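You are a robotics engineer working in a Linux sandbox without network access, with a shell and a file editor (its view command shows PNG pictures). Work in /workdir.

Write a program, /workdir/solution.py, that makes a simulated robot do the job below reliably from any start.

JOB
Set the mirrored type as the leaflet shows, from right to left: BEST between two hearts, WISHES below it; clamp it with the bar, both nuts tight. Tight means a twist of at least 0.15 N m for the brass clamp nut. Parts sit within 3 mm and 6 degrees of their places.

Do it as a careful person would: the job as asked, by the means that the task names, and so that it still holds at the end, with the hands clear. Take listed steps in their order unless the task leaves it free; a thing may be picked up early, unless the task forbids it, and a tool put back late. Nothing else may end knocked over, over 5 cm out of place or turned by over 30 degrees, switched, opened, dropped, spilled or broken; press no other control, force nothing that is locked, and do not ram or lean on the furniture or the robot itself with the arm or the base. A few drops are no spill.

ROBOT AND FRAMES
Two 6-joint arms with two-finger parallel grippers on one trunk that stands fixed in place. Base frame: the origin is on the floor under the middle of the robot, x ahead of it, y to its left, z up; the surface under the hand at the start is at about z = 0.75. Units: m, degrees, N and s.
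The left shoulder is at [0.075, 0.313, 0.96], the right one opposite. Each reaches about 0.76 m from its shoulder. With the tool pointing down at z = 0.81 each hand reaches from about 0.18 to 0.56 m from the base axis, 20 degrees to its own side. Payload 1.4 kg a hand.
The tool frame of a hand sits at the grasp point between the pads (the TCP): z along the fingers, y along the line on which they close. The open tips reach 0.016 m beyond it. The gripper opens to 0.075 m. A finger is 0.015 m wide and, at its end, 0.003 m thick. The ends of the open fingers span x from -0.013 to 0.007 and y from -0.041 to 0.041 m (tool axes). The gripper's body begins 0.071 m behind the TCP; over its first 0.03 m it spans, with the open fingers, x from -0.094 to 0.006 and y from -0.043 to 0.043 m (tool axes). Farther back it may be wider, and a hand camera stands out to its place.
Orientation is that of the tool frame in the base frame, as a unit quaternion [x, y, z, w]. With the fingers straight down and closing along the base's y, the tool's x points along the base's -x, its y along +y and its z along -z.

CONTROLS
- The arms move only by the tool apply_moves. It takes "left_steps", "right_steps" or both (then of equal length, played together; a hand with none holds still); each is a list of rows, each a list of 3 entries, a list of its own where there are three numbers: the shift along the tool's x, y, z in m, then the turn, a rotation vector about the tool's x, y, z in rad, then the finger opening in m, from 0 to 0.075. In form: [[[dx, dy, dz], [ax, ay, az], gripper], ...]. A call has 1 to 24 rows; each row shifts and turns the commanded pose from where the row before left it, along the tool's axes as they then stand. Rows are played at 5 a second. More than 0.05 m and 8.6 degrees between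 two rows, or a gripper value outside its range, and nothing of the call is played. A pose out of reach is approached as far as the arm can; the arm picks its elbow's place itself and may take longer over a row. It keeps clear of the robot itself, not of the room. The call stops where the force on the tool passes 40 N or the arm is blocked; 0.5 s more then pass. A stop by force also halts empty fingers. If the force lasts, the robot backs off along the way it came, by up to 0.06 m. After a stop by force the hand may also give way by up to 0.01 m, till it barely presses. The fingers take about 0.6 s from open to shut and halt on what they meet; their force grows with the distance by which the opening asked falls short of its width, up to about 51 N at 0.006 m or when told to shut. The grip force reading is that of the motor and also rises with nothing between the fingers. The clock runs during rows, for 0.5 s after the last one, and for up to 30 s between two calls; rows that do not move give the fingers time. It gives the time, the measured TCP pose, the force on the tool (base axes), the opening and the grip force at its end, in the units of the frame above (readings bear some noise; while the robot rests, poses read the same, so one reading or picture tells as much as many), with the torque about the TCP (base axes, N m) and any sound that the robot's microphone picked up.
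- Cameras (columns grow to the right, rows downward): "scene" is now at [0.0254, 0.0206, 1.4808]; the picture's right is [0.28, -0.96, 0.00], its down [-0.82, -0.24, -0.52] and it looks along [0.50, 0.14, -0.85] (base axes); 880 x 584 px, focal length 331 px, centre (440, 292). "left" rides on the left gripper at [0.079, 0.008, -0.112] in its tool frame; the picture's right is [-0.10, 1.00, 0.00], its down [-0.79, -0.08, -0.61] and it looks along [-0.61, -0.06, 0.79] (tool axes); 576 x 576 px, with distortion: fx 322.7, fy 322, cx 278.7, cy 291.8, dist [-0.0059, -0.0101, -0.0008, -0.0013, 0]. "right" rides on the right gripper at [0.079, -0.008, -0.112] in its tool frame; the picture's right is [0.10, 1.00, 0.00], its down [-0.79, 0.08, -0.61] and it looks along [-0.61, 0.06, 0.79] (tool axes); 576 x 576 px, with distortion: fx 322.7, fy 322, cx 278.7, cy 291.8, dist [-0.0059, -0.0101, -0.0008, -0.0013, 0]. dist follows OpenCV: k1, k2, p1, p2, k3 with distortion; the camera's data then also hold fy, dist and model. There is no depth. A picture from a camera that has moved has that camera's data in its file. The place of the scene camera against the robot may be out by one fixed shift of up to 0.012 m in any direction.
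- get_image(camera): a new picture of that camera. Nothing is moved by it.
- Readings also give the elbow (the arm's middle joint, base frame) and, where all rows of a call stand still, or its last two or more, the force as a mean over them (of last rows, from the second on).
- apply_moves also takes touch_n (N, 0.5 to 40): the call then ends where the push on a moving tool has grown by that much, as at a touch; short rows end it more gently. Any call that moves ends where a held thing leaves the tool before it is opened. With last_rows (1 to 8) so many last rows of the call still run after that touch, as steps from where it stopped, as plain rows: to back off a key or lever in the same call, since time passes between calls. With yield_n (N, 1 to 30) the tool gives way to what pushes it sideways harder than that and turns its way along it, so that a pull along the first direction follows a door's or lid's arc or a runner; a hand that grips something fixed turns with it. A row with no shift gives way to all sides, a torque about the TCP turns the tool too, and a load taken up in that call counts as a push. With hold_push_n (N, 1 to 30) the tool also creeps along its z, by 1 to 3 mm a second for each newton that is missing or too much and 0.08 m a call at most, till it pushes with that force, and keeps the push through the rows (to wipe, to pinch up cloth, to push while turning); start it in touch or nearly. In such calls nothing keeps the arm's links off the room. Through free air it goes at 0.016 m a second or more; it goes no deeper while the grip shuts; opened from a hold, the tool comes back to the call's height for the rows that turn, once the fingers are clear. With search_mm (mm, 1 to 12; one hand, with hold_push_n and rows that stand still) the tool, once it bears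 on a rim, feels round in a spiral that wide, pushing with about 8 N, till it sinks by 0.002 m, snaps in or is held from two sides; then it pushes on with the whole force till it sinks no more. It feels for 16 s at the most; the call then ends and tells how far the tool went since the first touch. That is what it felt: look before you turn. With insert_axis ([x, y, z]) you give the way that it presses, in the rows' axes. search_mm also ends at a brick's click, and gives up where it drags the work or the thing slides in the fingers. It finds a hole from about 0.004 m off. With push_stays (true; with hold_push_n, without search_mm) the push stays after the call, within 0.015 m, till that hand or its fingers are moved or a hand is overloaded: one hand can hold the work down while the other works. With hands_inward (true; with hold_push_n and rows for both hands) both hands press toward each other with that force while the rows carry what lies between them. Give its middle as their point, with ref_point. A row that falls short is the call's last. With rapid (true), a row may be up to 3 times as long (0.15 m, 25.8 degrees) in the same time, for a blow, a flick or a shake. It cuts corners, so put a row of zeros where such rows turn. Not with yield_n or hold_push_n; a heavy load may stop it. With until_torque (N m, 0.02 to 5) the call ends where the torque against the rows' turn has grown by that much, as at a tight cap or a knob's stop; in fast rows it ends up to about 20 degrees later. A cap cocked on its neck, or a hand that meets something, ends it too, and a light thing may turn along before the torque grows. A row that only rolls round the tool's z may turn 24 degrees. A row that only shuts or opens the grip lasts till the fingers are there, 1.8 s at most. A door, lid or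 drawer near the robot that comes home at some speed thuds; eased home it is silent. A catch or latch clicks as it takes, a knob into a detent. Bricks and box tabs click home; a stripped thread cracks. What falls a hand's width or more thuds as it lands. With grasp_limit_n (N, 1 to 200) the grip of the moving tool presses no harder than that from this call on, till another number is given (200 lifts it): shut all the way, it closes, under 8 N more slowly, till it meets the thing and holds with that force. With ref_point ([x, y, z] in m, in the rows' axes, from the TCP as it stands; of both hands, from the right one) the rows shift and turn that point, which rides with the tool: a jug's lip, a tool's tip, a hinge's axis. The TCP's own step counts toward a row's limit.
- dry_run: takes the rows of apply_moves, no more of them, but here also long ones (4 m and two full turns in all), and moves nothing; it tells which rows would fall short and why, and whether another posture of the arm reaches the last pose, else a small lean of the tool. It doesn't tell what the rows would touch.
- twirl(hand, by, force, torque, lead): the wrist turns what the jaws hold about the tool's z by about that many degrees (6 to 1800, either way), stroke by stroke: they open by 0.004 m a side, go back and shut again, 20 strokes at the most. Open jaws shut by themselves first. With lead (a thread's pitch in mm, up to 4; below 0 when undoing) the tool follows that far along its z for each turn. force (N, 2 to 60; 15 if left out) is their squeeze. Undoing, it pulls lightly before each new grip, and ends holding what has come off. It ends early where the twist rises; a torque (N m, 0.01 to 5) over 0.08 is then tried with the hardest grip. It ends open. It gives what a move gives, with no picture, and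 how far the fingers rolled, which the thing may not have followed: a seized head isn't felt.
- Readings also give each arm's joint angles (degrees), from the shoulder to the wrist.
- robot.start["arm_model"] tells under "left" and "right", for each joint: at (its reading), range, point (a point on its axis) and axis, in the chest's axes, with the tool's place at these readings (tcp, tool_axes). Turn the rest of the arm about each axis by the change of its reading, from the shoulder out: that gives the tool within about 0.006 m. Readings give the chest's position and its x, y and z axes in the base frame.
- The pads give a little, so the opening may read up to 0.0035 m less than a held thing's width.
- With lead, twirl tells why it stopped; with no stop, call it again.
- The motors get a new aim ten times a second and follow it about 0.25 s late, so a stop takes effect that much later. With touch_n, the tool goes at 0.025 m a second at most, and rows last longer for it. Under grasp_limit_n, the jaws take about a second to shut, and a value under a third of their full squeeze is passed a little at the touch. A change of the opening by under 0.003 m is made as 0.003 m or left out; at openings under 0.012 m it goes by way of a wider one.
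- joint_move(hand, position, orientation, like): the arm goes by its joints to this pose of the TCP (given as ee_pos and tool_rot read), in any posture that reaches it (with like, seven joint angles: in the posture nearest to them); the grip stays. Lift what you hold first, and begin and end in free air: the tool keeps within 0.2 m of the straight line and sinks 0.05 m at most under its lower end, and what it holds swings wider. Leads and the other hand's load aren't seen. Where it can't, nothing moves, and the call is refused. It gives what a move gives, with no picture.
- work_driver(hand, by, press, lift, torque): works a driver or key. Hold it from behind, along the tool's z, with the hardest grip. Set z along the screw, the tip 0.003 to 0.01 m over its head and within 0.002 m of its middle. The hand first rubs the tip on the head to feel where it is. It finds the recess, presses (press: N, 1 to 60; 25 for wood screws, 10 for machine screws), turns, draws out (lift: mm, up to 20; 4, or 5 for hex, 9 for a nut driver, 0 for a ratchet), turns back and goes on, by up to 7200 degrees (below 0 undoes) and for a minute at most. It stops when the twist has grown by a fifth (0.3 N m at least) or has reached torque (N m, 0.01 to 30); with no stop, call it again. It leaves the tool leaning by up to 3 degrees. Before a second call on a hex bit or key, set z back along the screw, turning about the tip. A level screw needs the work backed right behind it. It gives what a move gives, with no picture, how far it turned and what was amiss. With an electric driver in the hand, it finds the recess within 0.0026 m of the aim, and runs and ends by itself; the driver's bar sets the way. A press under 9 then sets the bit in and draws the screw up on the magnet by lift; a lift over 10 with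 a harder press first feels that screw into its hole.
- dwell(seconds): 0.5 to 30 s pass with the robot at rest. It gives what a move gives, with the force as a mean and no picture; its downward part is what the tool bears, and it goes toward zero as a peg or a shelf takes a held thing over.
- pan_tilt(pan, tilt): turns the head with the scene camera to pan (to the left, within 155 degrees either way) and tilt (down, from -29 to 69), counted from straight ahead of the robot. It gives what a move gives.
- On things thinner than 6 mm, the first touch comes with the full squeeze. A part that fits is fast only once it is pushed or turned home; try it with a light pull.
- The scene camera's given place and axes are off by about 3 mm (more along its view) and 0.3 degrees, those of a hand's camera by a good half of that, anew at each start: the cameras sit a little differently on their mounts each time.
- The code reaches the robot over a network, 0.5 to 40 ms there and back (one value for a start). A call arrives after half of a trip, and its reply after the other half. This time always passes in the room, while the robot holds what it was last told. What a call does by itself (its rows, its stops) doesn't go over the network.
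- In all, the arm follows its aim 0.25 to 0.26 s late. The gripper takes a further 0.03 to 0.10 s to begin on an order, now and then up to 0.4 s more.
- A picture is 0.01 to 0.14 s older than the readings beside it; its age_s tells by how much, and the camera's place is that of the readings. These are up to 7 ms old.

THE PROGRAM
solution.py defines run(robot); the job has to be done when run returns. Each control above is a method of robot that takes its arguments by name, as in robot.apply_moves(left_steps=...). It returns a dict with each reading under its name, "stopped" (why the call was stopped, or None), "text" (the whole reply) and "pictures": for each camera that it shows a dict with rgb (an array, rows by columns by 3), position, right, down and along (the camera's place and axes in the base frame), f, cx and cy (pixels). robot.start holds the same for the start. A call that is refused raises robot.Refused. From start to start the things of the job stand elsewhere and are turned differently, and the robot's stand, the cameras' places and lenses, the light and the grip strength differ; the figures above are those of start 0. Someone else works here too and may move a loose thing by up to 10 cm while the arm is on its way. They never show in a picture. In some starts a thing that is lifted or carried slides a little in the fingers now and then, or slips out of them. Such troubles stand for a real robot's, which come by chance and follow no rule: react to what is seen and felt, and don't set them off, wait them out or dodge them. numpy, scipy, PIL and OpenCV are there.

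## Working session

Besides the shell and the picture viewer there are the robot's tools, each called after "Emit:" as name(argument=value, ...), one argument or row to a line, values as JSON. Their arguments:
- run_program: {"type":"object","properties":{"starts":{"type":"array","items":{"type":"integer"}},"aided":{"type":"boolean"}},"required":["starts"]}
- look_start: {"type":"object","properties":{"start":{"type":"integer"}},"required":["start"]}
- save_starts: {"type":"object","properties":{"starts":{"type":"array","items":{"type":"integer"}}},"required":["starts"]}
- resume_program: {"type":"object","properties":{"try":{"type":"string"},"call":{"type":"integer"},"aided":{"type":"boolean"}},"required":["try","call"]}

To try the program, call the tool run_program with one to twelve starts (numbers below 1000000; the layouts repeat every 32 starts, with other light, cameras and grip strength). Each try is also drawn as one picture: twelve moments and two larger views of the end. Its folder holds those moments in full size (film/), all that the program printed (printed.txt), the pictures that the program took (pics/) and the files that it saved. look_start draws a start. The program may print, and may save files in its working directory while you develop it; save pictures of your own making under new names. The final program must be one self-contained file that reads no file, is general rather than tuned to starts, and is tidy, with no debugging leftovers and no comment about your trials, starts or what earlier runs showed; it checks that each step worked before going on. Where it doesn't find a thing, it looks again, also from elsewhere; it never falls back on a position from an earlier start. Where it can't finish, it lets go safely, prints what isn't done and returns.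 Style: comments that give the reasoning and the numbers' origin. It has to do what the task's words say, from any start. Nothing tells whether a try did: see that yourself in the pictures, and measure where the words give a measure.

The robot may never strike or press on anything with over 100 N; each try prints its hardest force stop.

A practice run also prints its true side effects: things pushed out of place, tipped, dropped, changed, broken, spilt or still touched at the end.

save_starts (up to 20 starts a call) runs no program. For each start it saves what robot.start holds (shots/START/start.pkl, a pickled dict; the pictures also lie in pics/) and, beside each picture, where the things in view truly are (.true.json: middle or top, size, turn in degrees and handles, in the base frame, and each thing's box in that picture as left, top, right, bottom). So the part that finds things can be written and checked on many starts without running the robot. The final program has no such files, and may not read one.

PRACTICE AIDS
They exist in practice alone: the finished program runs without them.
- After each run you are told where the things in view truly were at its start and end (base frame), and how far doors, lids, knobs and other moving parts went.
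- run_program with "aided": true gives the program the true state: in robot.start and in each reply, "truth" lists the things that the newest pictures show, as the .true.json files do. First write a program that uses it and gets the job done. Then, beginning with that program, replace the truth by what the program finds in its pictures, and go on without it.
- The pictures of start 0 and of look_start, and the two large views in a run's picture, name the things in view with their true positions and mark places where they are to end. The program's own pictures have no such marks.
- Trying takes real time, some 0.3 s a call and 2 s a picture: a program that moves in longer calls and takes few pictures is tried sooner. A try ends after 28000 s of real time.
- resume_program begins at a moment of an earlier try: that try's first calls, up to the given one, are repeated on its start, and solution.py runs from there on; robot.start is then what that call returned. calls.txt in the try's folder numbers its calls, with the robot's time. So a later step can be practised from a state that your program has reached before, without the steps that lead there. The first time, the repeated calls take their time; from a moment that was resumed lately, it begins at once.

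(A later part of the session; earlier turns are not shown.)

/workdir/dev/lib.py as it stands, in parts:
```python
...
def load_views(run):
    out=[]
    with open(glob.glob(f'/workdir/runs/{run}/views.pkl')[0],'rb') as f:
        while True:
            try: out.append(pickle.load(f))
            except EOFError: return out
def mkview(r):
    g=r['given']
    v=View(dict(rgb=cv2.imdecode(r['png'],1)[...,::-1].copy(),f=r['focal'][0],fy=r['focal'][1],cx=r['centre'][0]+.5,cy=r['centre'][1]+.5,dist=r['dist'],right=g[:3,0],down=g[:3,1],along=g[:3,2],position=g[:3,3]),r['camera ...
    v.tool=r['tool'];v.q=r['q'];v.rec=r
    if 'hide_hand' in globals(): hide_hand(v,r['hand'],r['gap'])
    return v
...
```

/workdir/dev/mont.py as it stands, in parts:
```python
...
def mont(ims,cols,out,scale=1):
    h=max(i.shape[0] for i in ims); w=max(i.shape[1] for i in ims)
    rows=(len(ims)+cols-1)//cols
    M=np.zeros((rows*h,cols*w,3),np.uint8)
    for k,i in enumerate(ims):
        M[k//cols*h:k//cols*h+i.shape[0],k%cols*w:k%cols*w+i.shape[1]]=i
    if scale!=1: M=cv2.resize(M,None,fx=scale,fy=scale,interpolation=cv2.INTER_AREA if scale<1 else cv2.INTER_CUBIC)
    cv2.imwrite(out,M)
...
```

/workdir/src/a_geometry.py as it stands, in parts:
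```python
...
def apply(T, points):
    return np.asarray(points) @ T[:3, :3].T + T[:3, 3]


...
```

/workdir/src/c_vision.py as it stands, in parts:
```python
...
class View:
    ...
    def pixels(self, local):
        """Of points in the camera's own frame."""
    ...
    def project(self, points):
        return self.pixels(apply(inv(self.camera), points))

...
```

```bash
cd /workdir && cat src/d_chase.py src/g_hand.py src/h_setup.py dev/lib.py dev/devlog.py dev/build.py
```

```text
# ---------------------------------------------------------------- the chase
# Sizes were measured in close pictures. The chase's frame lies in the middle of its top face,
# x along the red arrow (the letters' up), y to the left.

DESK_Z, BOARD_Z, CHASE_Z, STUD_TOP_Z = 0.750, 0.759, 0.767, 0.792
CHASE_HALF = np.array([45, 125]) * MM
POCKET_HALF = np.array([15.3, 10.35]) * MM
POCKETS = [np.array([x, (k - 2.5) * 24, 0]) * MM for x in (22, -22) for k in range(6)]
TEXT = ["heart", "B", "E", "S", "T", "heart", "W", "I", "S", "H", "E", "S"]   # as POCKETS: from the right
STUD_Y = 110 * MM
ARROW = np.array([[19.25, 94.45, 0], [27, 94.45, 0], [27, 88.5, 0], [38, 98, 0],
                  [27, 107.5, 0], [27, 101.55, 0], [19.25, 101.55, 0]]) * MM


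def chase_edges(step=4 * MM, filled=()):
    """A function that gives the chase's edge points for a camera at a given place."""
    fixed = [edge_points(ARROW, REDDER, step / 2, trim=1 * MM)]
    fixed += [edge_points(rectangle(*POCKET_HALF, 0, *place[:2]), DARKER, step, trim=2 * MM)
              for k, place in enumerate(POCKETS) if k not in filled]
    corners = rectangle(*CHASE_HALF, 0)
    sides = [(a, np.cross(unit(b - a), EZ), edge_points([a, b], GREYER, step, False, 8 * MM))
             for a, b in zip(corners, np.roll(corners, -1, 0))]

    def visible(eye):
        # A side that faces the camera is as grey as the top, so its upper edge doesn't show.
        return np.concatenate(fixed + [points for a, out, points in sides if (eye - a) @ out < 0])
    return visible


def search_chase(view, guesses, reach):
    """The three poses, each a guess shifted by up to reach pixels, that fit the picture best."""
    maps, coarse = edge_maps(view, (DARKER, GREYER, REDDER), 1), chase_edges(10 * MM)
    found = []
    for guess in guesses:
        scores, shifts = shift_scores(view, maps, guess, coarse(apply(inv(guess), view.camera[:3, 3])), reach, 2)
        down, right = np.unravel_index(scores.argmax(), scores.shape)
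        found.append((scores.max(), moved_in_picture(view, guess, shifts[[right, down]])))
    return [T for _, T in sorted(found, key=lambda f: -f[0])[:3]]
# ---------------------------------------------------------------- one arm with its hand and camera

OPEN = 0.075
ROW_SHIFT, ROW_TURN = 0.045, 8.0      # a little under what a row may hold
CALL_ROWS = 24


def nudge(x):
    return pose(rotation(x[3:6]), x[:3])


class Hand:
    """Takes and gives true poses. The readings differ from these by the joints' offsets and a
    shift of the arm's base, which are fitted to pictures of the chase."""

    # Expected sizes: offsets of the six joints, the base's shift and turn, the camera's on its mount.
    ERROR_SIGMA = np.concatenate([np.radians([0.8, 0.8, 0.8, 4, 4, 4]), loose(15, 0.7), loose(1.2, 0.2)])

    def __init__(self, robot, name):
        self.robot, self.name = robot, name
        self.side = 1.0 if name == "left" else -1.0
        self.reply = robot.start
        self.command = read_pose(robot.start, name)
        self.mount = inv(self.command) @ View(robot.start["pictures"][name]).given
        self.errors = np.zeros(18)
        self.samples = []
        self.gap = OPEN

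    # ---- true poses and readings

    def base(self, errors):
        origin = pose(pos=ARM_BASE[self.name])
        return origin @ nudge(errors[6:12]) @ inv(origin)

    def true_pose(self, q, errors=None):
        errors = self.errors if errors is None else errors
        return self.base(errors) @ forward(self.name, q + errors[:6])

    def joints(self, T):
        """The readings that put the tool at true poses (..., 4, 4), and the room to the arm's limits."""
        q, room = inverse(self.name, inv(self.base(self.errors)) @ T)
        q = q - self.errors[:6]
        return q, np.minimum(room, np.degrees(np.minimum(q - JOINT_LOW, JOINT_HIGH - q).min(-1)))

    def room(self, T):
        return self.joints(T)[1]

    @property
    def q(self):
        return inverse(self.name, read_pose(self.reply, self.name))[0]

    @property
    def pose(self):
        return self.true_pose(self.q)

    @property
    def aim(self):
        """The true pose that is commanded."""
        return self.true_pose(inverse(self.name, self.command)[0])

    @property
    def camera_in_tool(self):
        return self.mount @ nudge(self.errors[12:])

    @property
    def opening(self):
        return self.reply[self.name + "_finger_gap"]

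    def look(self):
        view = View(self.robot.get_image(camera=self.name)["pictures"][self.name])
        view.q = inverse(self.name, view.given @ inv(self.mount))[0]
        view.tool = self.true_pose(view.q)
        view.camera = view.tool @ self.camera_in_tool
        view.free[400:] = 0
        return view

    def learn(self, view, seen, chase):
        """Refits the errors, given that the chase showed at the pose seen in this view."""
        self.samples.append((view.q, inv(view.camera) @ seen))

        def misses(errors):
            mount, out = self.mount @ nudge(errors[12:]), []
            for q, local in self.samples:
                off = inv(chase) @ self.true_pose(q, errors) @ mount @ local
                # The joints' play leaves about 1 mm and 0.25 degrees that no fixed error explains.
                out.append(np.concatenate([off[:3, 3] / MM, cv2.Rodrigues(off[:3, :3])[0].ravel() / np.radians(0.25)]))
            return np.array(out)

        for _ in range(3):
            miss = misses(self.errors)
            jacobian = np.stack([(misses(self.errors + 1e-5 * d) - miss).ravel() / 1e-5 for d in np.eye(18)], 1)
            weight = np.repeat(1 / (1 + (miss ** 2).mean(1) / 4), 6) if len(miss) > 3 else np.ones(miss.size)
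            self.errors = self.errors - np.linalg.solve(
                (jacobian.T * weight) @ jacobian + np.diag(self.ERROR_SIGMA ** -2),
                (jacobian.T * weight) @ miss.ravel() + self.errors / self.ERROR_SIGMA ** 2)

    # ---- moving

    def line(self, start, end, shift=ROW_SHIFT, turn=ROW_TURN):
        """The joints' readings along a straight way, one set a row."""
        count = int(max(1, np.ceil(distance(start, end) / shift), np.ceil(angle(start, end) / turn)))
        return list(self.joints(np.array([between(start, end, (k + 1) / count) for k in range(count)]))[0])

    def swing(self, start, end):
        """As line, but with each joint turning evenly, which never leaves the arm's reach."""
        a, b = self.joints(start)[0], self.joints(end)[0]
        poses = [forward(self.name, a + (b - a) * k / 8) for k in range(9)]
        steps = list(zip(poses, poses[1:]))
        count = int(np.ceil(8 * max(max(distance(*s) / ROW_SHIFT, angle(*s) / ROW_TURN) for s in steps) + 1e-6))
        return [a + (b - a) * (k + 1) / count for k in range(count)]

    def play(self, path, gap=None, **options):
        """Plays joint readings as rows. Returns why the robot stopped, or None."""
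        self.gap = self.gap if gap is None else gap
        poses, last = [], self.command
        for q in path:
            T = forward(self.name, q)
            count = int(max(1, np.ceil(distance(last, T) / 0.049), np.ceil(angle(last, T) / 8.5)))
            poses += [between(last, T, (k + 1) / count) for k in range(count)]
            last = T
        for first in range(0, len(poses), CALL_ROWS):
            part = poses[first:first + CALL_ROWS]
            rows = [row(a, b, self.gap) for a, b in zip([self.command] + part, part)]
            self.reply = self.robot.apply_moves(**{self.name + "_steps": rows}, **options)
            self.command = part[-1]
            if self.reply["stopped"]:
                self.command = read_pose(self.reply, self.name)
                return self.reply["stopped"]
        return None

    def go(self, T, gap=None, shift=ROW_SHIFT, **options):
        return self.play(self.line(self.aim, T, shift), gap, **options)

    def swing_to(self, T, gap=None):
        return self.play(self.swing(self.aim, T), gap)

    def park(self):
        self.swing_to(pose(tool_down(-20 * self.side), [0.25, 0.44 * self.side, 0.93]))

    def viewpoint(self, target, R, away, lead=25.0):
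        """The tool pose at which the camera sees the target from that far, lead degrees off the
        fingers' line; about 25 puts it in the free part of the picture, above the fingertips."""
        sight = R @ np.array([-np.sin(np.radians(lead)), 0.0, np.cos(np.radians(lead))])
        return pose(R, target - away * sight - R @ self.mount[:3, 3])
# ---------------------------------------------------------------- finding the chase, calibrating

class Failure(Exception):
    """A step didn't work."""


def levelled(T, z):
    return pose(about(EZ, heading(T[:3, 0])), [T[0, 3], T[1, 3], z])


def find_chase(robot):
    """With the head's camera. Its error of about a centimetre only shifts the frame of all that
    follows, as the arms are then calibrated against the chase."""
    for pan, tilt in ((0, 58), (15, 50), (-15, 50)):
        robot.pan_tilt(pan=pan, tilt=tilt)
        view = View(robot.get_image(camera="scene")["pictures"]["scene"])
        guesses = [pose(about(EZ, yaw), [x, y, CHASE_Z]) for x in np.arange(0.35, 0.66, 0.05)
                   for y in np.arange(-0.2, 0.21, 0.1) for yaw in range(-16, 17, 4)]
        fits = []
        for T in search_chase(view, guesses, 30):
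            T[:3, 3] = view.on_plane(view.project(T[:3, 3]), CHASE_Z)
            fits.append(fit_pose([view], chase_edges(), levelled(T, CHASE_Z), loose((20, 20, 5), (0.3, 0.3, 5)), (3, 2, 2)))
        T, share, _ = max(fits, key=lambda f: f[1])
        if share > 0.55:
            return levelled(T, CHASE_Z)
    raise Failure("the chase was not found")


def calibrate(hand, chase):
    """Looks at the chase from postures that differ in every joint."""
    # Yaw toward the other arm, pitch, roll, the camera's distance and its aim along the chase.
    looks = [(30, 10, 0, 0.27, 0.0), (-15, 25, 15, 0.24, 0.03), (20, 35, -15, 0.19, -0.03), (60, 0, 0, 0.22, 0.05),
             (90, 30, 12, 0.19, -0.04), (115, 10, -10, 0.22, 0.06), (85, 15, 0, 0.28, 0.04), (90, 20, 0, 0.17, 0.0)]
    for yaw, pitch, roll, away, along in looks:
        target = apply(chase, [0, along * hand.side, 0])
        options = [hand.viewpoint(target, tool_down(-hand.side * yaw, pitch + more, hand.side * (roll + lean)), away, lead)
                   for lead in (25, 33) for more in (0, 10, 20) for lean in (0, 10, 20)]
        options = [T for T in options if hand.room(T) > 8 and T[2, 3] > CHASE_Z + 0.055
                   and apply(T, hand.mount[:3, 3])[2] > CHASE_Z + 0.09]
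        if not options:
            continue
        hand.swing_to(options[0])
        view = hand.look()
        # Before the first fit the camera may point 6 degrees off, which is 35 pixels.
        guesses = [chase @ pose(about(EZ, turn), [0, 0, dz]) for turn in (-6, -3, 0, 3, 6) for dz in (-0.015, 0, 0.015)]
        fits = [fit_pose([view], chase_edges(), T, loose(30, 10), (8, 6, 4, 3, 2, 2))
                for T in search_chase(view, guesses, 70)]
        seen, share, count = max(fits, key=lambda f: f[1])
        if share > 0.7 and count > 150:
            hand.learn(view, seen, chase)
    if len(hand.samples) < 4:
        raise Failure(f"the {hand.name} camera didn't see the chase often enough")
import glob as _g
for _f in sorted(_g.glob('/workdir/src/*.py')): exec(compile(open(_f).read(),_f,'exec'))
import pickle,json,sys,time,glob,os
from mont import mont
np.set_printoptions(precision=2,suppress=True,linewidth=170)
def load_views(run):
    out=[]
    with open(glob.glob(f'/workdir/runs/{run}/views.pkl')[0],'rb') as f:
        while True:
            try: out.append(pickle.load(f))
            except EOFError: return out
def mkview(r):
    g=r['given']
    v=View(dict(rgb=cv2.imdecode(r['png'],1)[...,::-1].copy(),f=r['focal'][0],fy=r['focal'][1],cx=r['centre'][0]+.5,cy=r['centre'][1]+.5,dist=r['dist'],right=g[:3,0],down=g[:3,1],along=g[:3,2],position=g[:3,3]),r['camera'])
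    v.tool=r['tool'];v.q=r['q'];v.rec=r
    if 'hide_hand' in globals(): hide_hand(v,r['hand'],r['gap'])
    return v
def canvas(v,s=2): return cv2.resize(v.rgb[...,::-1],None,fx=s,fy=s,interpolation=cv2.INTER_CUBIC)
def dots(im,v,P,col=(0,255,0),s=2,r=1):
    for p in v.project(P).reshape(-1,2): cv2.circle(im,tuple(np.rint((p+.5)*s-.5).astype(int).tolist()),r,col,-1) if r else im.__setitem__(tuple(np.clip(np.rint((p[::-1]+.5)*s-.5).astype(int),0,np.array(im.shape[:2])-1)),col)
    return im
import pickle, builtins
_LOG=[]
_TXT=open('dev.txt','w',buffering=1)
def dbg(*a):
    with np.printoptions(precision=2,suppress=True,linewidth=200): print(*a,file=_TXT)
_look=Hand.look
def _logged_look(self,*a,**k):
    v=_look(self,*a,**k)
    v.index=len(_LOG)
    rec=dict(hand=self.name,camera=v.camera.copy(),tool=v.tool.copy(),given=v.given,q=v.q,gap=self.opening,errors=self.errors.copy(),mount=self.mount,focal=v.focal,centre=v.centre,dist=v.dist,tag=getattr(self,'tag',''),clock=self.reply['clock'],truth=self.reply.get('truth'))
    _LOG.append(rec)
    rec['png']=cv2.imencode('.png',v.rgb[...,::-1],[cv2.IMWRITE_PNG_COMPRESSION,1])[1]
    with open('views.pkl','ab') as f: pickle.dump(rec,f)
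    rec.pop('png')
    return v
Hand.look=_logged_look
import os
def dev_setup(robot):
    """calibration cached per start"""
    key='/workdir/dev/cache/%s.pkl'%'_'.join('%.4f'%x for x in list(robot.start['pictures']['left']['position'])+list(robot.start['pictures']['scene']['position']))
    H={n:Hand(robot,n) for n in HANDS}
    for h in H.values(): h.park()
    if os.path.exists(key):
        C,st=pickle.load(open(key,'rb'))
        for n in HANDS: H[n].errors,H[n].samples=st[n]
    else:
        C=find_chase(robot)
        for h in H.values(): h.tag='calib'; calibrate(h,C); h.park(); h.tag=''
        pickle.dump((C,{n:(H[n].errors,H[n].samples) for n in HANDS}),open('cache_'+os.path.basename(key),'wb'))
    pickle.dump(dict(C=C),open('C.pkl','wb'))
    return H,C
"""build.py [test.py]: joins src/*.py (and a test file that overrides run) into solution.py"""
import sys,glob
parts=[open(f).read().strip('\n') for f in sorted(glob.glob('/workdir/src/*.py'))]
for f in sys.argv[1:]: parts.append(open(f).read().strip('\n'))
src='\n\n\n'.join(parts)+'\n'
compile(src,'solution.py','exec')
open('/workdir/solution.py','w').write(src)
```

```bash
cd /workdir && cat dev/x_survey.py dev/t8.py dev/mont.py; ls runs/006_start0 runs/006_start0/film | head -40; cd dev && python3 -c "
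from lib import *
for run in ['006_start0','006_start2','006_start13','006_start19']:
    V=load_views(run)
    print(run,len(V),[(i,r['hand'][0],r['tag']) for i,r in enumerate(V)])
print(V[-1]['truth'])
"
```

```text
def run(robot):
    H={n:Hand(robot,n) for n in HANDS}
    for h in H.values(): h.park()
    C=find_chase(robot); dbg('chase',C[:3,3]*1000,heading(C[:3,0]))
    truth={}
    for h in H.values():
        h.tag='calib'; calibrate(h,C); dbg(h.name,len(h.samples),np.degrees(h.errors[:6]),h.errors[6:9]*1000,np.degrees(h.errors[9:12]),h.errors[12:15]*1000)
        h.tag='survey'
        for x,y,yaw in ((0.07,0.2,0),(0.07,0.32,0),(-0.05,0.34,0),(-0.05,0.2,0),(-0.17,0.22,0)):
            for pitch in (0,10,20,30):
                T=h.viewpoint(apply(C,[x,y*h.side,0]),tool_down(yaw,pitch),0.26)
                if h.room(T)>5: break
            h.swing_to(T); h.look()
        tr=h.reply['truth']
        bar=[t for t in robot.start['truth'] if t['name']=='clamp bar']
        off=C[:3,3]-np.array(bar[0]['centre'])+[0.096,0,0] if bar else np.zeros(3); off[2]=0
        things={tuple(t['centre']):t for r in _LOG for t in (r['truth'] or [])+robot.start['truth'] if ('block' in t['name'] or 'nut' in t['name']) and (t['centre'][1]-C[1,3])*h.side>0}
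        for t in things.values():
            p=np.array(t['centre'])+off
            h.tag='close '+t['name']
            yaw0=heading(p-ARM_BASE[h.name])
            opts=[h.viewpoint(p,tool_down(yaw0+np.random.uniform(-60,60),pitch),0.19,26) for pitch in (0,0,10,10,20,20,30)]
            opts=[T for T in opts if h.room(T)>5 and T[2,3]>0.815 and T[0,3]<C[0,3]+0.09]
            if opts: h.swing_to(opts[0],0.045); h.look()
        h.swing_to(pose(tool_down(0),[0.3,h.side*0.3,0.9]),0.075)
        h.park()
    pickle.dump(dict(C=C),open('C.pkl','wb'))
    if len([t for t in robot.start['truth'] if t['centre']==[0.367, 0.367, 0.76]]):
        L,R=H['left'],H['right']
        R.swing_to(pose(tool_down(90,45),[0.33,-0.13,0.85]))
        R.tag='gripper';poses=[]
        for yaw,gap in ((0,0.075),(0,0.0),(-90,0.0),(-90,0.075),(-90,0.03),(-135,0.03),(60,0.03)):
            L.swing_to(pose(tool_down(yaw),[0.33,0.08,0.88]),gap);L.go(L.aim);R.look();poses.append((L.pose,gap))
        pickle.dump(poses,open('poses.pkl','wb'))
        L.tag='pocket'
        for y in (0.06,0.0):
            L.swing_to(pose(tool_down(-90,20),apply(C,[0,y,0.08])),0.075)
            L.swing_to(pose(tool_down(-90,35),apply(C,[-0.02,y,0.05])),0.075);L.look()
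from lib import *
from scipy.optimize import least_squares
def se(x): return pose(rotation(x[3:]),x[:3])
def fk(h,q,dl):
    T=pose(pos=ARM_BASE[h])
    for link,axis,turn,d in zip(LINKS,JOINT_AXES,q-JOINT_ZERO,dl): T=T@pose(rotation(axis*turn),link+d)
    return T@FLANGE
modes={'off':(1,0,0,0,0),'off+X':(1,1,0,0,0),'X+B':(0,1,1,0,0),'off+B':(1,0,1,0,0),'off+X+B':(1,1,1,0,0),'off+gain':(1,0,0,1,0),'off+links':(1,0,0,0,1)}
for s in (0,3,12):
  D=pickle.load(open(f'/workdir/runs/005_start{s}/log2.pkl','rb'));C=pose(pos=D['C']+[0,0,0.002])
  for h in HANDS:
    L=[e for e in D['log'] if e['hand']==h and e['share']>0.6 and e['tag']=='free']
    V=[View(e['pic']).given for e in L]
    X=np.array([inv(read_pose(e['reply'],h))@v for e,v in zip(L,V)]);X=pose(Rotation.from_matrix(X[:,:3,:3]).mean().as_matrix(),X[:,:3,3].mean(0))
    Q=[inverse(h,v@inv(X))[0] for v in V];q0=np.mean(Q,0)
    for name,m in modes.items():
      def res(x,full=False):
        out=[]
        for e,q in zip(L,Q):
            dl=np.zeros((6,3));dl[2,2],dl[3,0],dl[4,2]=x[24:27]*m[4]
            cam=se(x[12:18]*m[2])@fk(h,q+x[:6]*m[0]+x[18:24]*m[3]*(q-q0),dl)@se(x[6:12])@X
            got=cam@e['T']
            p=apply(inv(got),apply(cam@inv(X),[0,0,0.04]))
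            out.append(np.concatenate([(apply(got,p)-apply(C,p))*1000,np.degrees(rotvec(got[:3,:3]))]))
        out=np.array(out)
        if full: return out
        return np.concatenate([(out*[1,1,1,5,5,5]).ravel(),x[:6]/0.1,x[6:9]/(0.03 if m[1] else 0.001),x[9:12]/(0.1 if m[1] else 0.003),x[12:]/0.05])
      x=least_squares(res,np.zeros(27),loss='soft_l1',x_scale=0.01).x;r=res(x,True)
      print(s,h,name.ljust(9),np.sqrt((r**2).mean(0)),*( [np.degrees(x[:6]).round(1),(x[6:9]*1000).round(1),np.degrees(x[9:12]).round(1),(x[12:15]*1000).round(1),np.degrees(x[15:18]).round(1)] if name in('off+X','off+B','off+X+B') else []))
import sys,cv2,numpy as np
def mont(ims,cols,out,scale=1):
    h=max(i.shape[0] for i in ims); w=max(i.shape[1] for i in ims)
    rows=(len(ims)+cols-1)//cols
    M=np.zeros((rows*h,cols*w,3),np.uint8)
    for k,i in enumerate(ims):
        M[k//cols*h:k//cols*h+i.shape[0],k%cols*w:k%cols*w+i.shape[1]]=i
    if scale!=1: M=cv2.resize(M,None,fx=scale,fy=scale,interpolation=cv2.INTER_AREA if scale<1 else cv2.INTER_CUBIC)
    cv2.imwrite(out,M)
if __name__=='__main__':
    out,cols,scale=sys.argv[1],int(sys.argv[2]),float(sys.argv[3])
    ims=[]
    for f in sys.argv[4:]:
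        i=cv2.imread(f); cv2.putText(i,f.split('/')[-1],(5,20),0,0.7,(0,255,0),2); ims.append(i)
    mont(ims,cols,out,scale)
runs/006_start0:
C.pkl
calls.txt
dev.txt
film
film.png
pics
poses.pkl
printed.txt
solution.py
views.pkl

runs/006_start0/film:
00_0s.png
01_10s.png
02_20s.png
03_25s.png
04_37s.png
05_49s.png
06_60s.png
07_72s.png
08_83s.png
09_88s.png
10_104s.png
11_112s.png
006_start0 45 [(0, 'l', 'calib'), (1, 'l', 'calib'), (2, 'l', 'calib'), (3, 'l', 'calib'), (4, 'l', 'calib'), (5, 'l', 'survey'), (6, 'l', 'survey'), (7, 'l', 'survey'), (8, 'l', 'survey'), (9, 'l', 'survey'), (10, 'l', 'close heart type block'), (11, 'l', 'close letter e type block'), (12, 'l', 'close letter t type block'), (13, 'l', 'close letter e type block'), (14, 'l', 'close letter s type block'), (15, 'l', 'close letter a type block'), (16, 'l', 'close letter n type block'), (17, 'l', 'close letter f type block'), (18, 'r', 'calib'), (19, 'r', 'calib'), (20, 'r', 'calib'), (21, 'r', 'calib'), (22, 'r', 'calib'), (23, 'r', 'survey'), (24, 'r', 'survey'), (25, 'r', 'survey'), (26, 'r', 'survey'), (27, 'r', 'survey'), (28, 'r', 'close letter b type block'), (29, 'r', 'close letter s type block'), (30, 'r', 'close heart type block'), (31, 'r', 'close letter i type block'), (32, 'r', 'close letter s type block'), (33, 'r', 'close letter h type block'), (34, 'r', 'close brass clamp nut'), (35, 'r', 'close brass clamp nut'), (36, 'r', 'gripper'), (37, 'r', 'gripper'), (38, 'r', 'gripper'), (39, 'r', 'gripper'), (40, 'r', 'gripper'), (41, 'r', 'gripper'), (42, 'r', 'gripper'), (43, 'l', 'pocket'), (44, 'l', 'pocket')]
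006_start2 37 [(0, 'l', 'calib'), (1, 'l', 'calib'), (2, 'l', 'calib'), (3, 'l', 'calib'), (4, 'l', 'calib'), (5, 'l', 'survey'), (6, 'l', 'survey'), (7, 'l', 'survey'), (8, 'l', 'survey'), (9, 'l', 'survey'), (10, 'l', 'close heart type block'), (11, 'l', 'close letter e type block'), (12, 'l', 'close letter t type block'), (13, 'l', 'close letter w type block'), (14, 'l', 'close letter e type block'), (15, 'l', 'close letter s type block'), (16, 'l', 'close letter n type block'), (17, 'l', 'close letter f type block'), (18, 'l', 'close letter a type block'), (19, 'r', 'calib'), (20, 'r', 'calib'), (21, 'r', 'calib'), (22, 'r', 'calib'), (23, 'r', 'calib'), (24, 'r', 'survey'), (25, 'r', 'survey'), (26, 'r', 'survey'), (27, 'r', 'survey'), (28, 'r', 'survey'), (29, 'r', 'close letter b type block'), (30, 'r', 'close letter s type block'), (31, 'r', 'close heart type block'), (32, 'r', 'close letter i type block'), (33, 'r', 'close letter s type block'), (34, 'r', 'close letter h type block'), (35, 'r', 'close brass clamp nut'), (36, 'r', 'close brass clamp nut')]
006_start13 37 [(0, 'l', 'calib'), (1, 'l', 'calib'), (2, 'l', 'calib'), (3, 'l', 'calib'), (4, 'l', 'calib'), (5, 'l', 'survey'), (6, 'l', 'survey'), (7, 'l', 'survey'), (8, 'l', 'survey'), (9, 'l', 'survey'), (10, 'l', 'close heart type block'), (11, 'l', 'close letter e type block'), (12, 'l', 'close letter t type block'), (13, 'l', 'close letter w type block'), (14, 'l', 'close letter e type block'), (15, 'l', 'close letter s type block'), (16, 'l', 'close letter n type block'), (17, 'l', 'close letter f type block'), (18, 'l', 'close letter a type block'), (19, 'r', 'calib'), (20, 'r', 'calib'), (21, 'r', 'calib'), (22, 'r', 'calib'), (23, 'r', 'calib'), (24, 'r', 'survey'), (25, 'r', 'survey'), (26, 'r',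 'survey'), (27, 'r', 'survey'), (28, 'r', 'survey'), (29, 'r', 'close letter b type block'), (30, 'r', 'close letter s type block'), (31, 'r', 'close heart type block'), (32, 'r', 'close letter i type block'), (33, 'r', 'close letter s type block'), (34, 'r', 'close letter h type block'), (35, 'r', 'close brass clamp nut'), (36, 'r', 'close brass clamp nut')]
006_start19 36 [(0, 'l', 'calib'), (1, 'l', 'calib'), (2, 'l', 'calib'), (3, 'l', 'calib'), (4, 'l', 'calib'), (5, 'l', 'survey'), (6, 'l', 'survey'), (7, 'l', 'survey'), (8, 'l', 'survey'), (9, 'l', 'survey'), (10, 'l', 'close heart type block'), (11, 'l', 'close letter e type block'), (12, 'l', 'close letter t type block'), (13, 'l', 'close letter w type block'), (14, 'l', 'close letter e type block'), (15, 'l', 'close letter s type block'), (16, 'l', 'close letter a type block'), (17, 'l', 'close letter n type block'), (18, 'l', 'close letter f type block'), (19, 'r', 'calib'), (20, 'r', 'calib'), (21, 'r', 'calib'), (22, 'r', 'calib'), (23, 'r', 'calib'), (24, 'r', 'survey'), (25, 'r', 'survey'), (26, 'r', 'survey'), (27, 'r', 'survey'), (28, 'r', 'survey'), (29, 'r', 'close letter b type block'), (30, 'r', 'close letter s type block'), (31, 'r', 'close heart type block'), (32, 'r', 'close letter i type block'), (33, 'r', 'close letter s type block'), (34, 'r', 'close letter h type block'), (35, 'r', 'close brass clamp nut')]
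[{'name': 'heart type block', 'centre': [0.444, 0.264, 0.774], 'size': [0.02, 0.03, 0.03], 'yaw': -134.0, 'tilt': 0, 'foot_top_z': [0.759, 0.789]}, {'name': 'letter b type block', 'centre': [0.596, -0.172, 0.774], 'size': [0.02, 0.03, 0.03], 'yaw': 32.0, 'tilt': 0, 'foot_top_z': [0.759, 0.789]}, {'name': 'letter e type block', 'centre': [0.549, 0.223, 0.774], 'size': [0.02, 0.03, 0.03], 'yaw': 21.0, 'tilt': 0, 'foot_top_z': [0.759, 0.789]}, {'name': 'letter s type block', 'centre': [0.537, -0.179, 0.774], 'size': [0.02, 0.03, 0.03], 'yaw': 53.0, 'tilt': 0, 'foot_top_z': [0.759, 0.789]}, {'name': 'letter t type block', 'centre': [0.603, 0.332, 0.77], 'size': [0.02, 0.03, 0.03], 'yaw': -146.0, 'tilt': 23, 'foot_top_z': [0.749, 0.791]}, {'name': 'heart type block', 'centre': [0.603, -0.243, 0.774], 'size': [0.02, 0.03, 0.03], 'yaw': 159.0, 'tilt': 0, 'foot_top_z': [0.759, 0.789]}, {'name': 'letter w type block', 'centre': [0.463, 0.342, 0.76], 'size': [0.02, 0.03, 0.03], 'yaw': 68.0, 'tilt': 90, 'foot_top_z': [0.75, 0.77]}, {'name': 'letter i type block', 'centre': [0.395, -0.179, 0.765], 'size': [0.02, 0.03, 0.03], 'yaw': 172.0, 'tilt': 0, 'foot_top_z': [0.75, 0.78]}, {'name': 'letter s type block', 'centre': [0.531, -0.376, 0.764], 'size': [0.02, 0.03, 0.03], 'yaw': 6.0, 'tilt': 100, 'foot_top_z': [0.746, 0.781]}, {'name': 'letter h type block', 'centre': [0.458, -0.321, 0.774], 'size': [0.02, 0.03, 0.03], 'yaw': 141.0, 'tilt': 0, 'foot_top_z': [0.759, 0.789]}, {'name': 'letter e type block', 'centre': [0.599, 0.17, 0.774], 'size': [0.02, 0.03, 0.03], 'yaw': -90.0, 'tilt': 0, 'foot_top_z': [0.759, 0.789]}, {'name': 'letter s type block', 'centre': [0.419, 0.206, 0.76], 'size': [0.02, 0.03, 0.03], 'yaw': 170.0, 'tilt': 90, 'foot_top_z': [0.75, 0.77]}, {'name': 'clamp bar',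 'centre': [0.601, -0.01, 0.771], 'size': [0.24, 0.02, 0.008], 'yaw': -90.0, 'tilt': 0, 'foot_top_z': [0.767, 0.775]}, {'name': 'brass clamp nut', 'centre': [0.577, -0.352, 0.762], 'size': [0.024, 0.024, 0.01], 'yaw': -4.0, 'tilt': 90, 'foot_top_z': [0.747, 0.776]}, {'name': 'brass clamp nut', 'centre': [0.379, -0.284, 0.755], 'size': [0.024, 0.024, 0.01], 'yaw': -105.0, 'tilt': 0, 'foot_top_z': [0.75, 0.76]}, {'name': 'paint bottle', 'centre': [0.771, -0.271, 0.828], 'size': [0.035, 0.035, 0.1], 'yaw': -90.0, 'tilt': 0, 'foot_top_z': [0.778, 0.878]}]
```

View /workdir/start0/pics/000_scene.png

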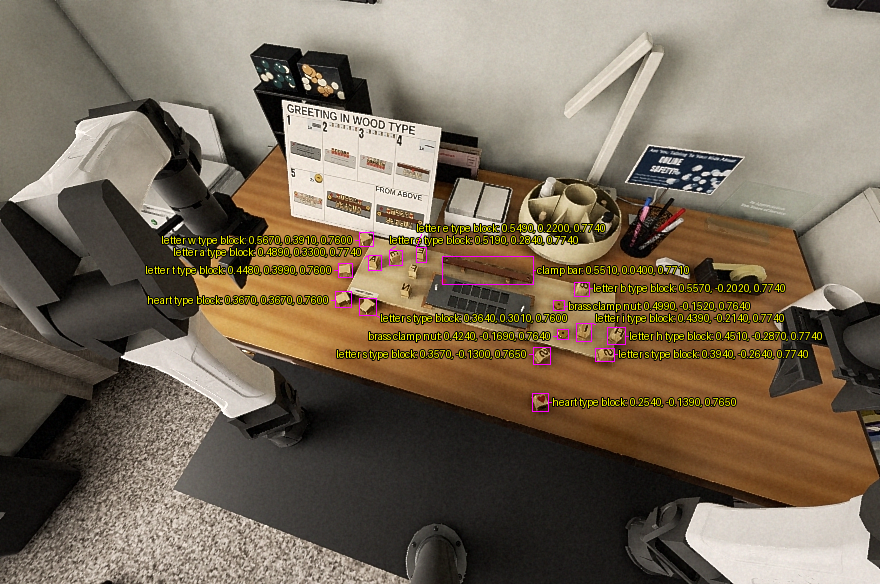

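```bash
cd /workdir/dev && cat > t11.py <<'EOF'
from lib import *
ims=[]
for run in ['006_start0','006_start19']:
    V=load_views(run)
    for r in V:
        if r['tag'].startswith('close'):
            v=mkview(r); c=v.pixels(np.array([0,0,1.]))
            # target is 0.19 along the sight
            p=apply(v.tool,r['mount'][:3,3]+0.19*np.array([-np.sin(np.radians(26)),0,np.cos(np.radians(26))]))
            x,y=np.rint(v.project(p)).astype(int)
            ims.append(cv2.resize(v.rgb[y-56:y+56,x-56:x+56,::-1],None,fx=2.2,fy=2.2,interpolation=cv2.INTER_CUBIC))
mont(ims,6,'/tmp/a.png')
V=load_views('006_start19')
mont([mkview(V[i]).rgb[...,::-1] for i in (5,7,24,26)],2,'/tmp/b.png')
EOF
python3 t11.py
```

```text
(no output)
```

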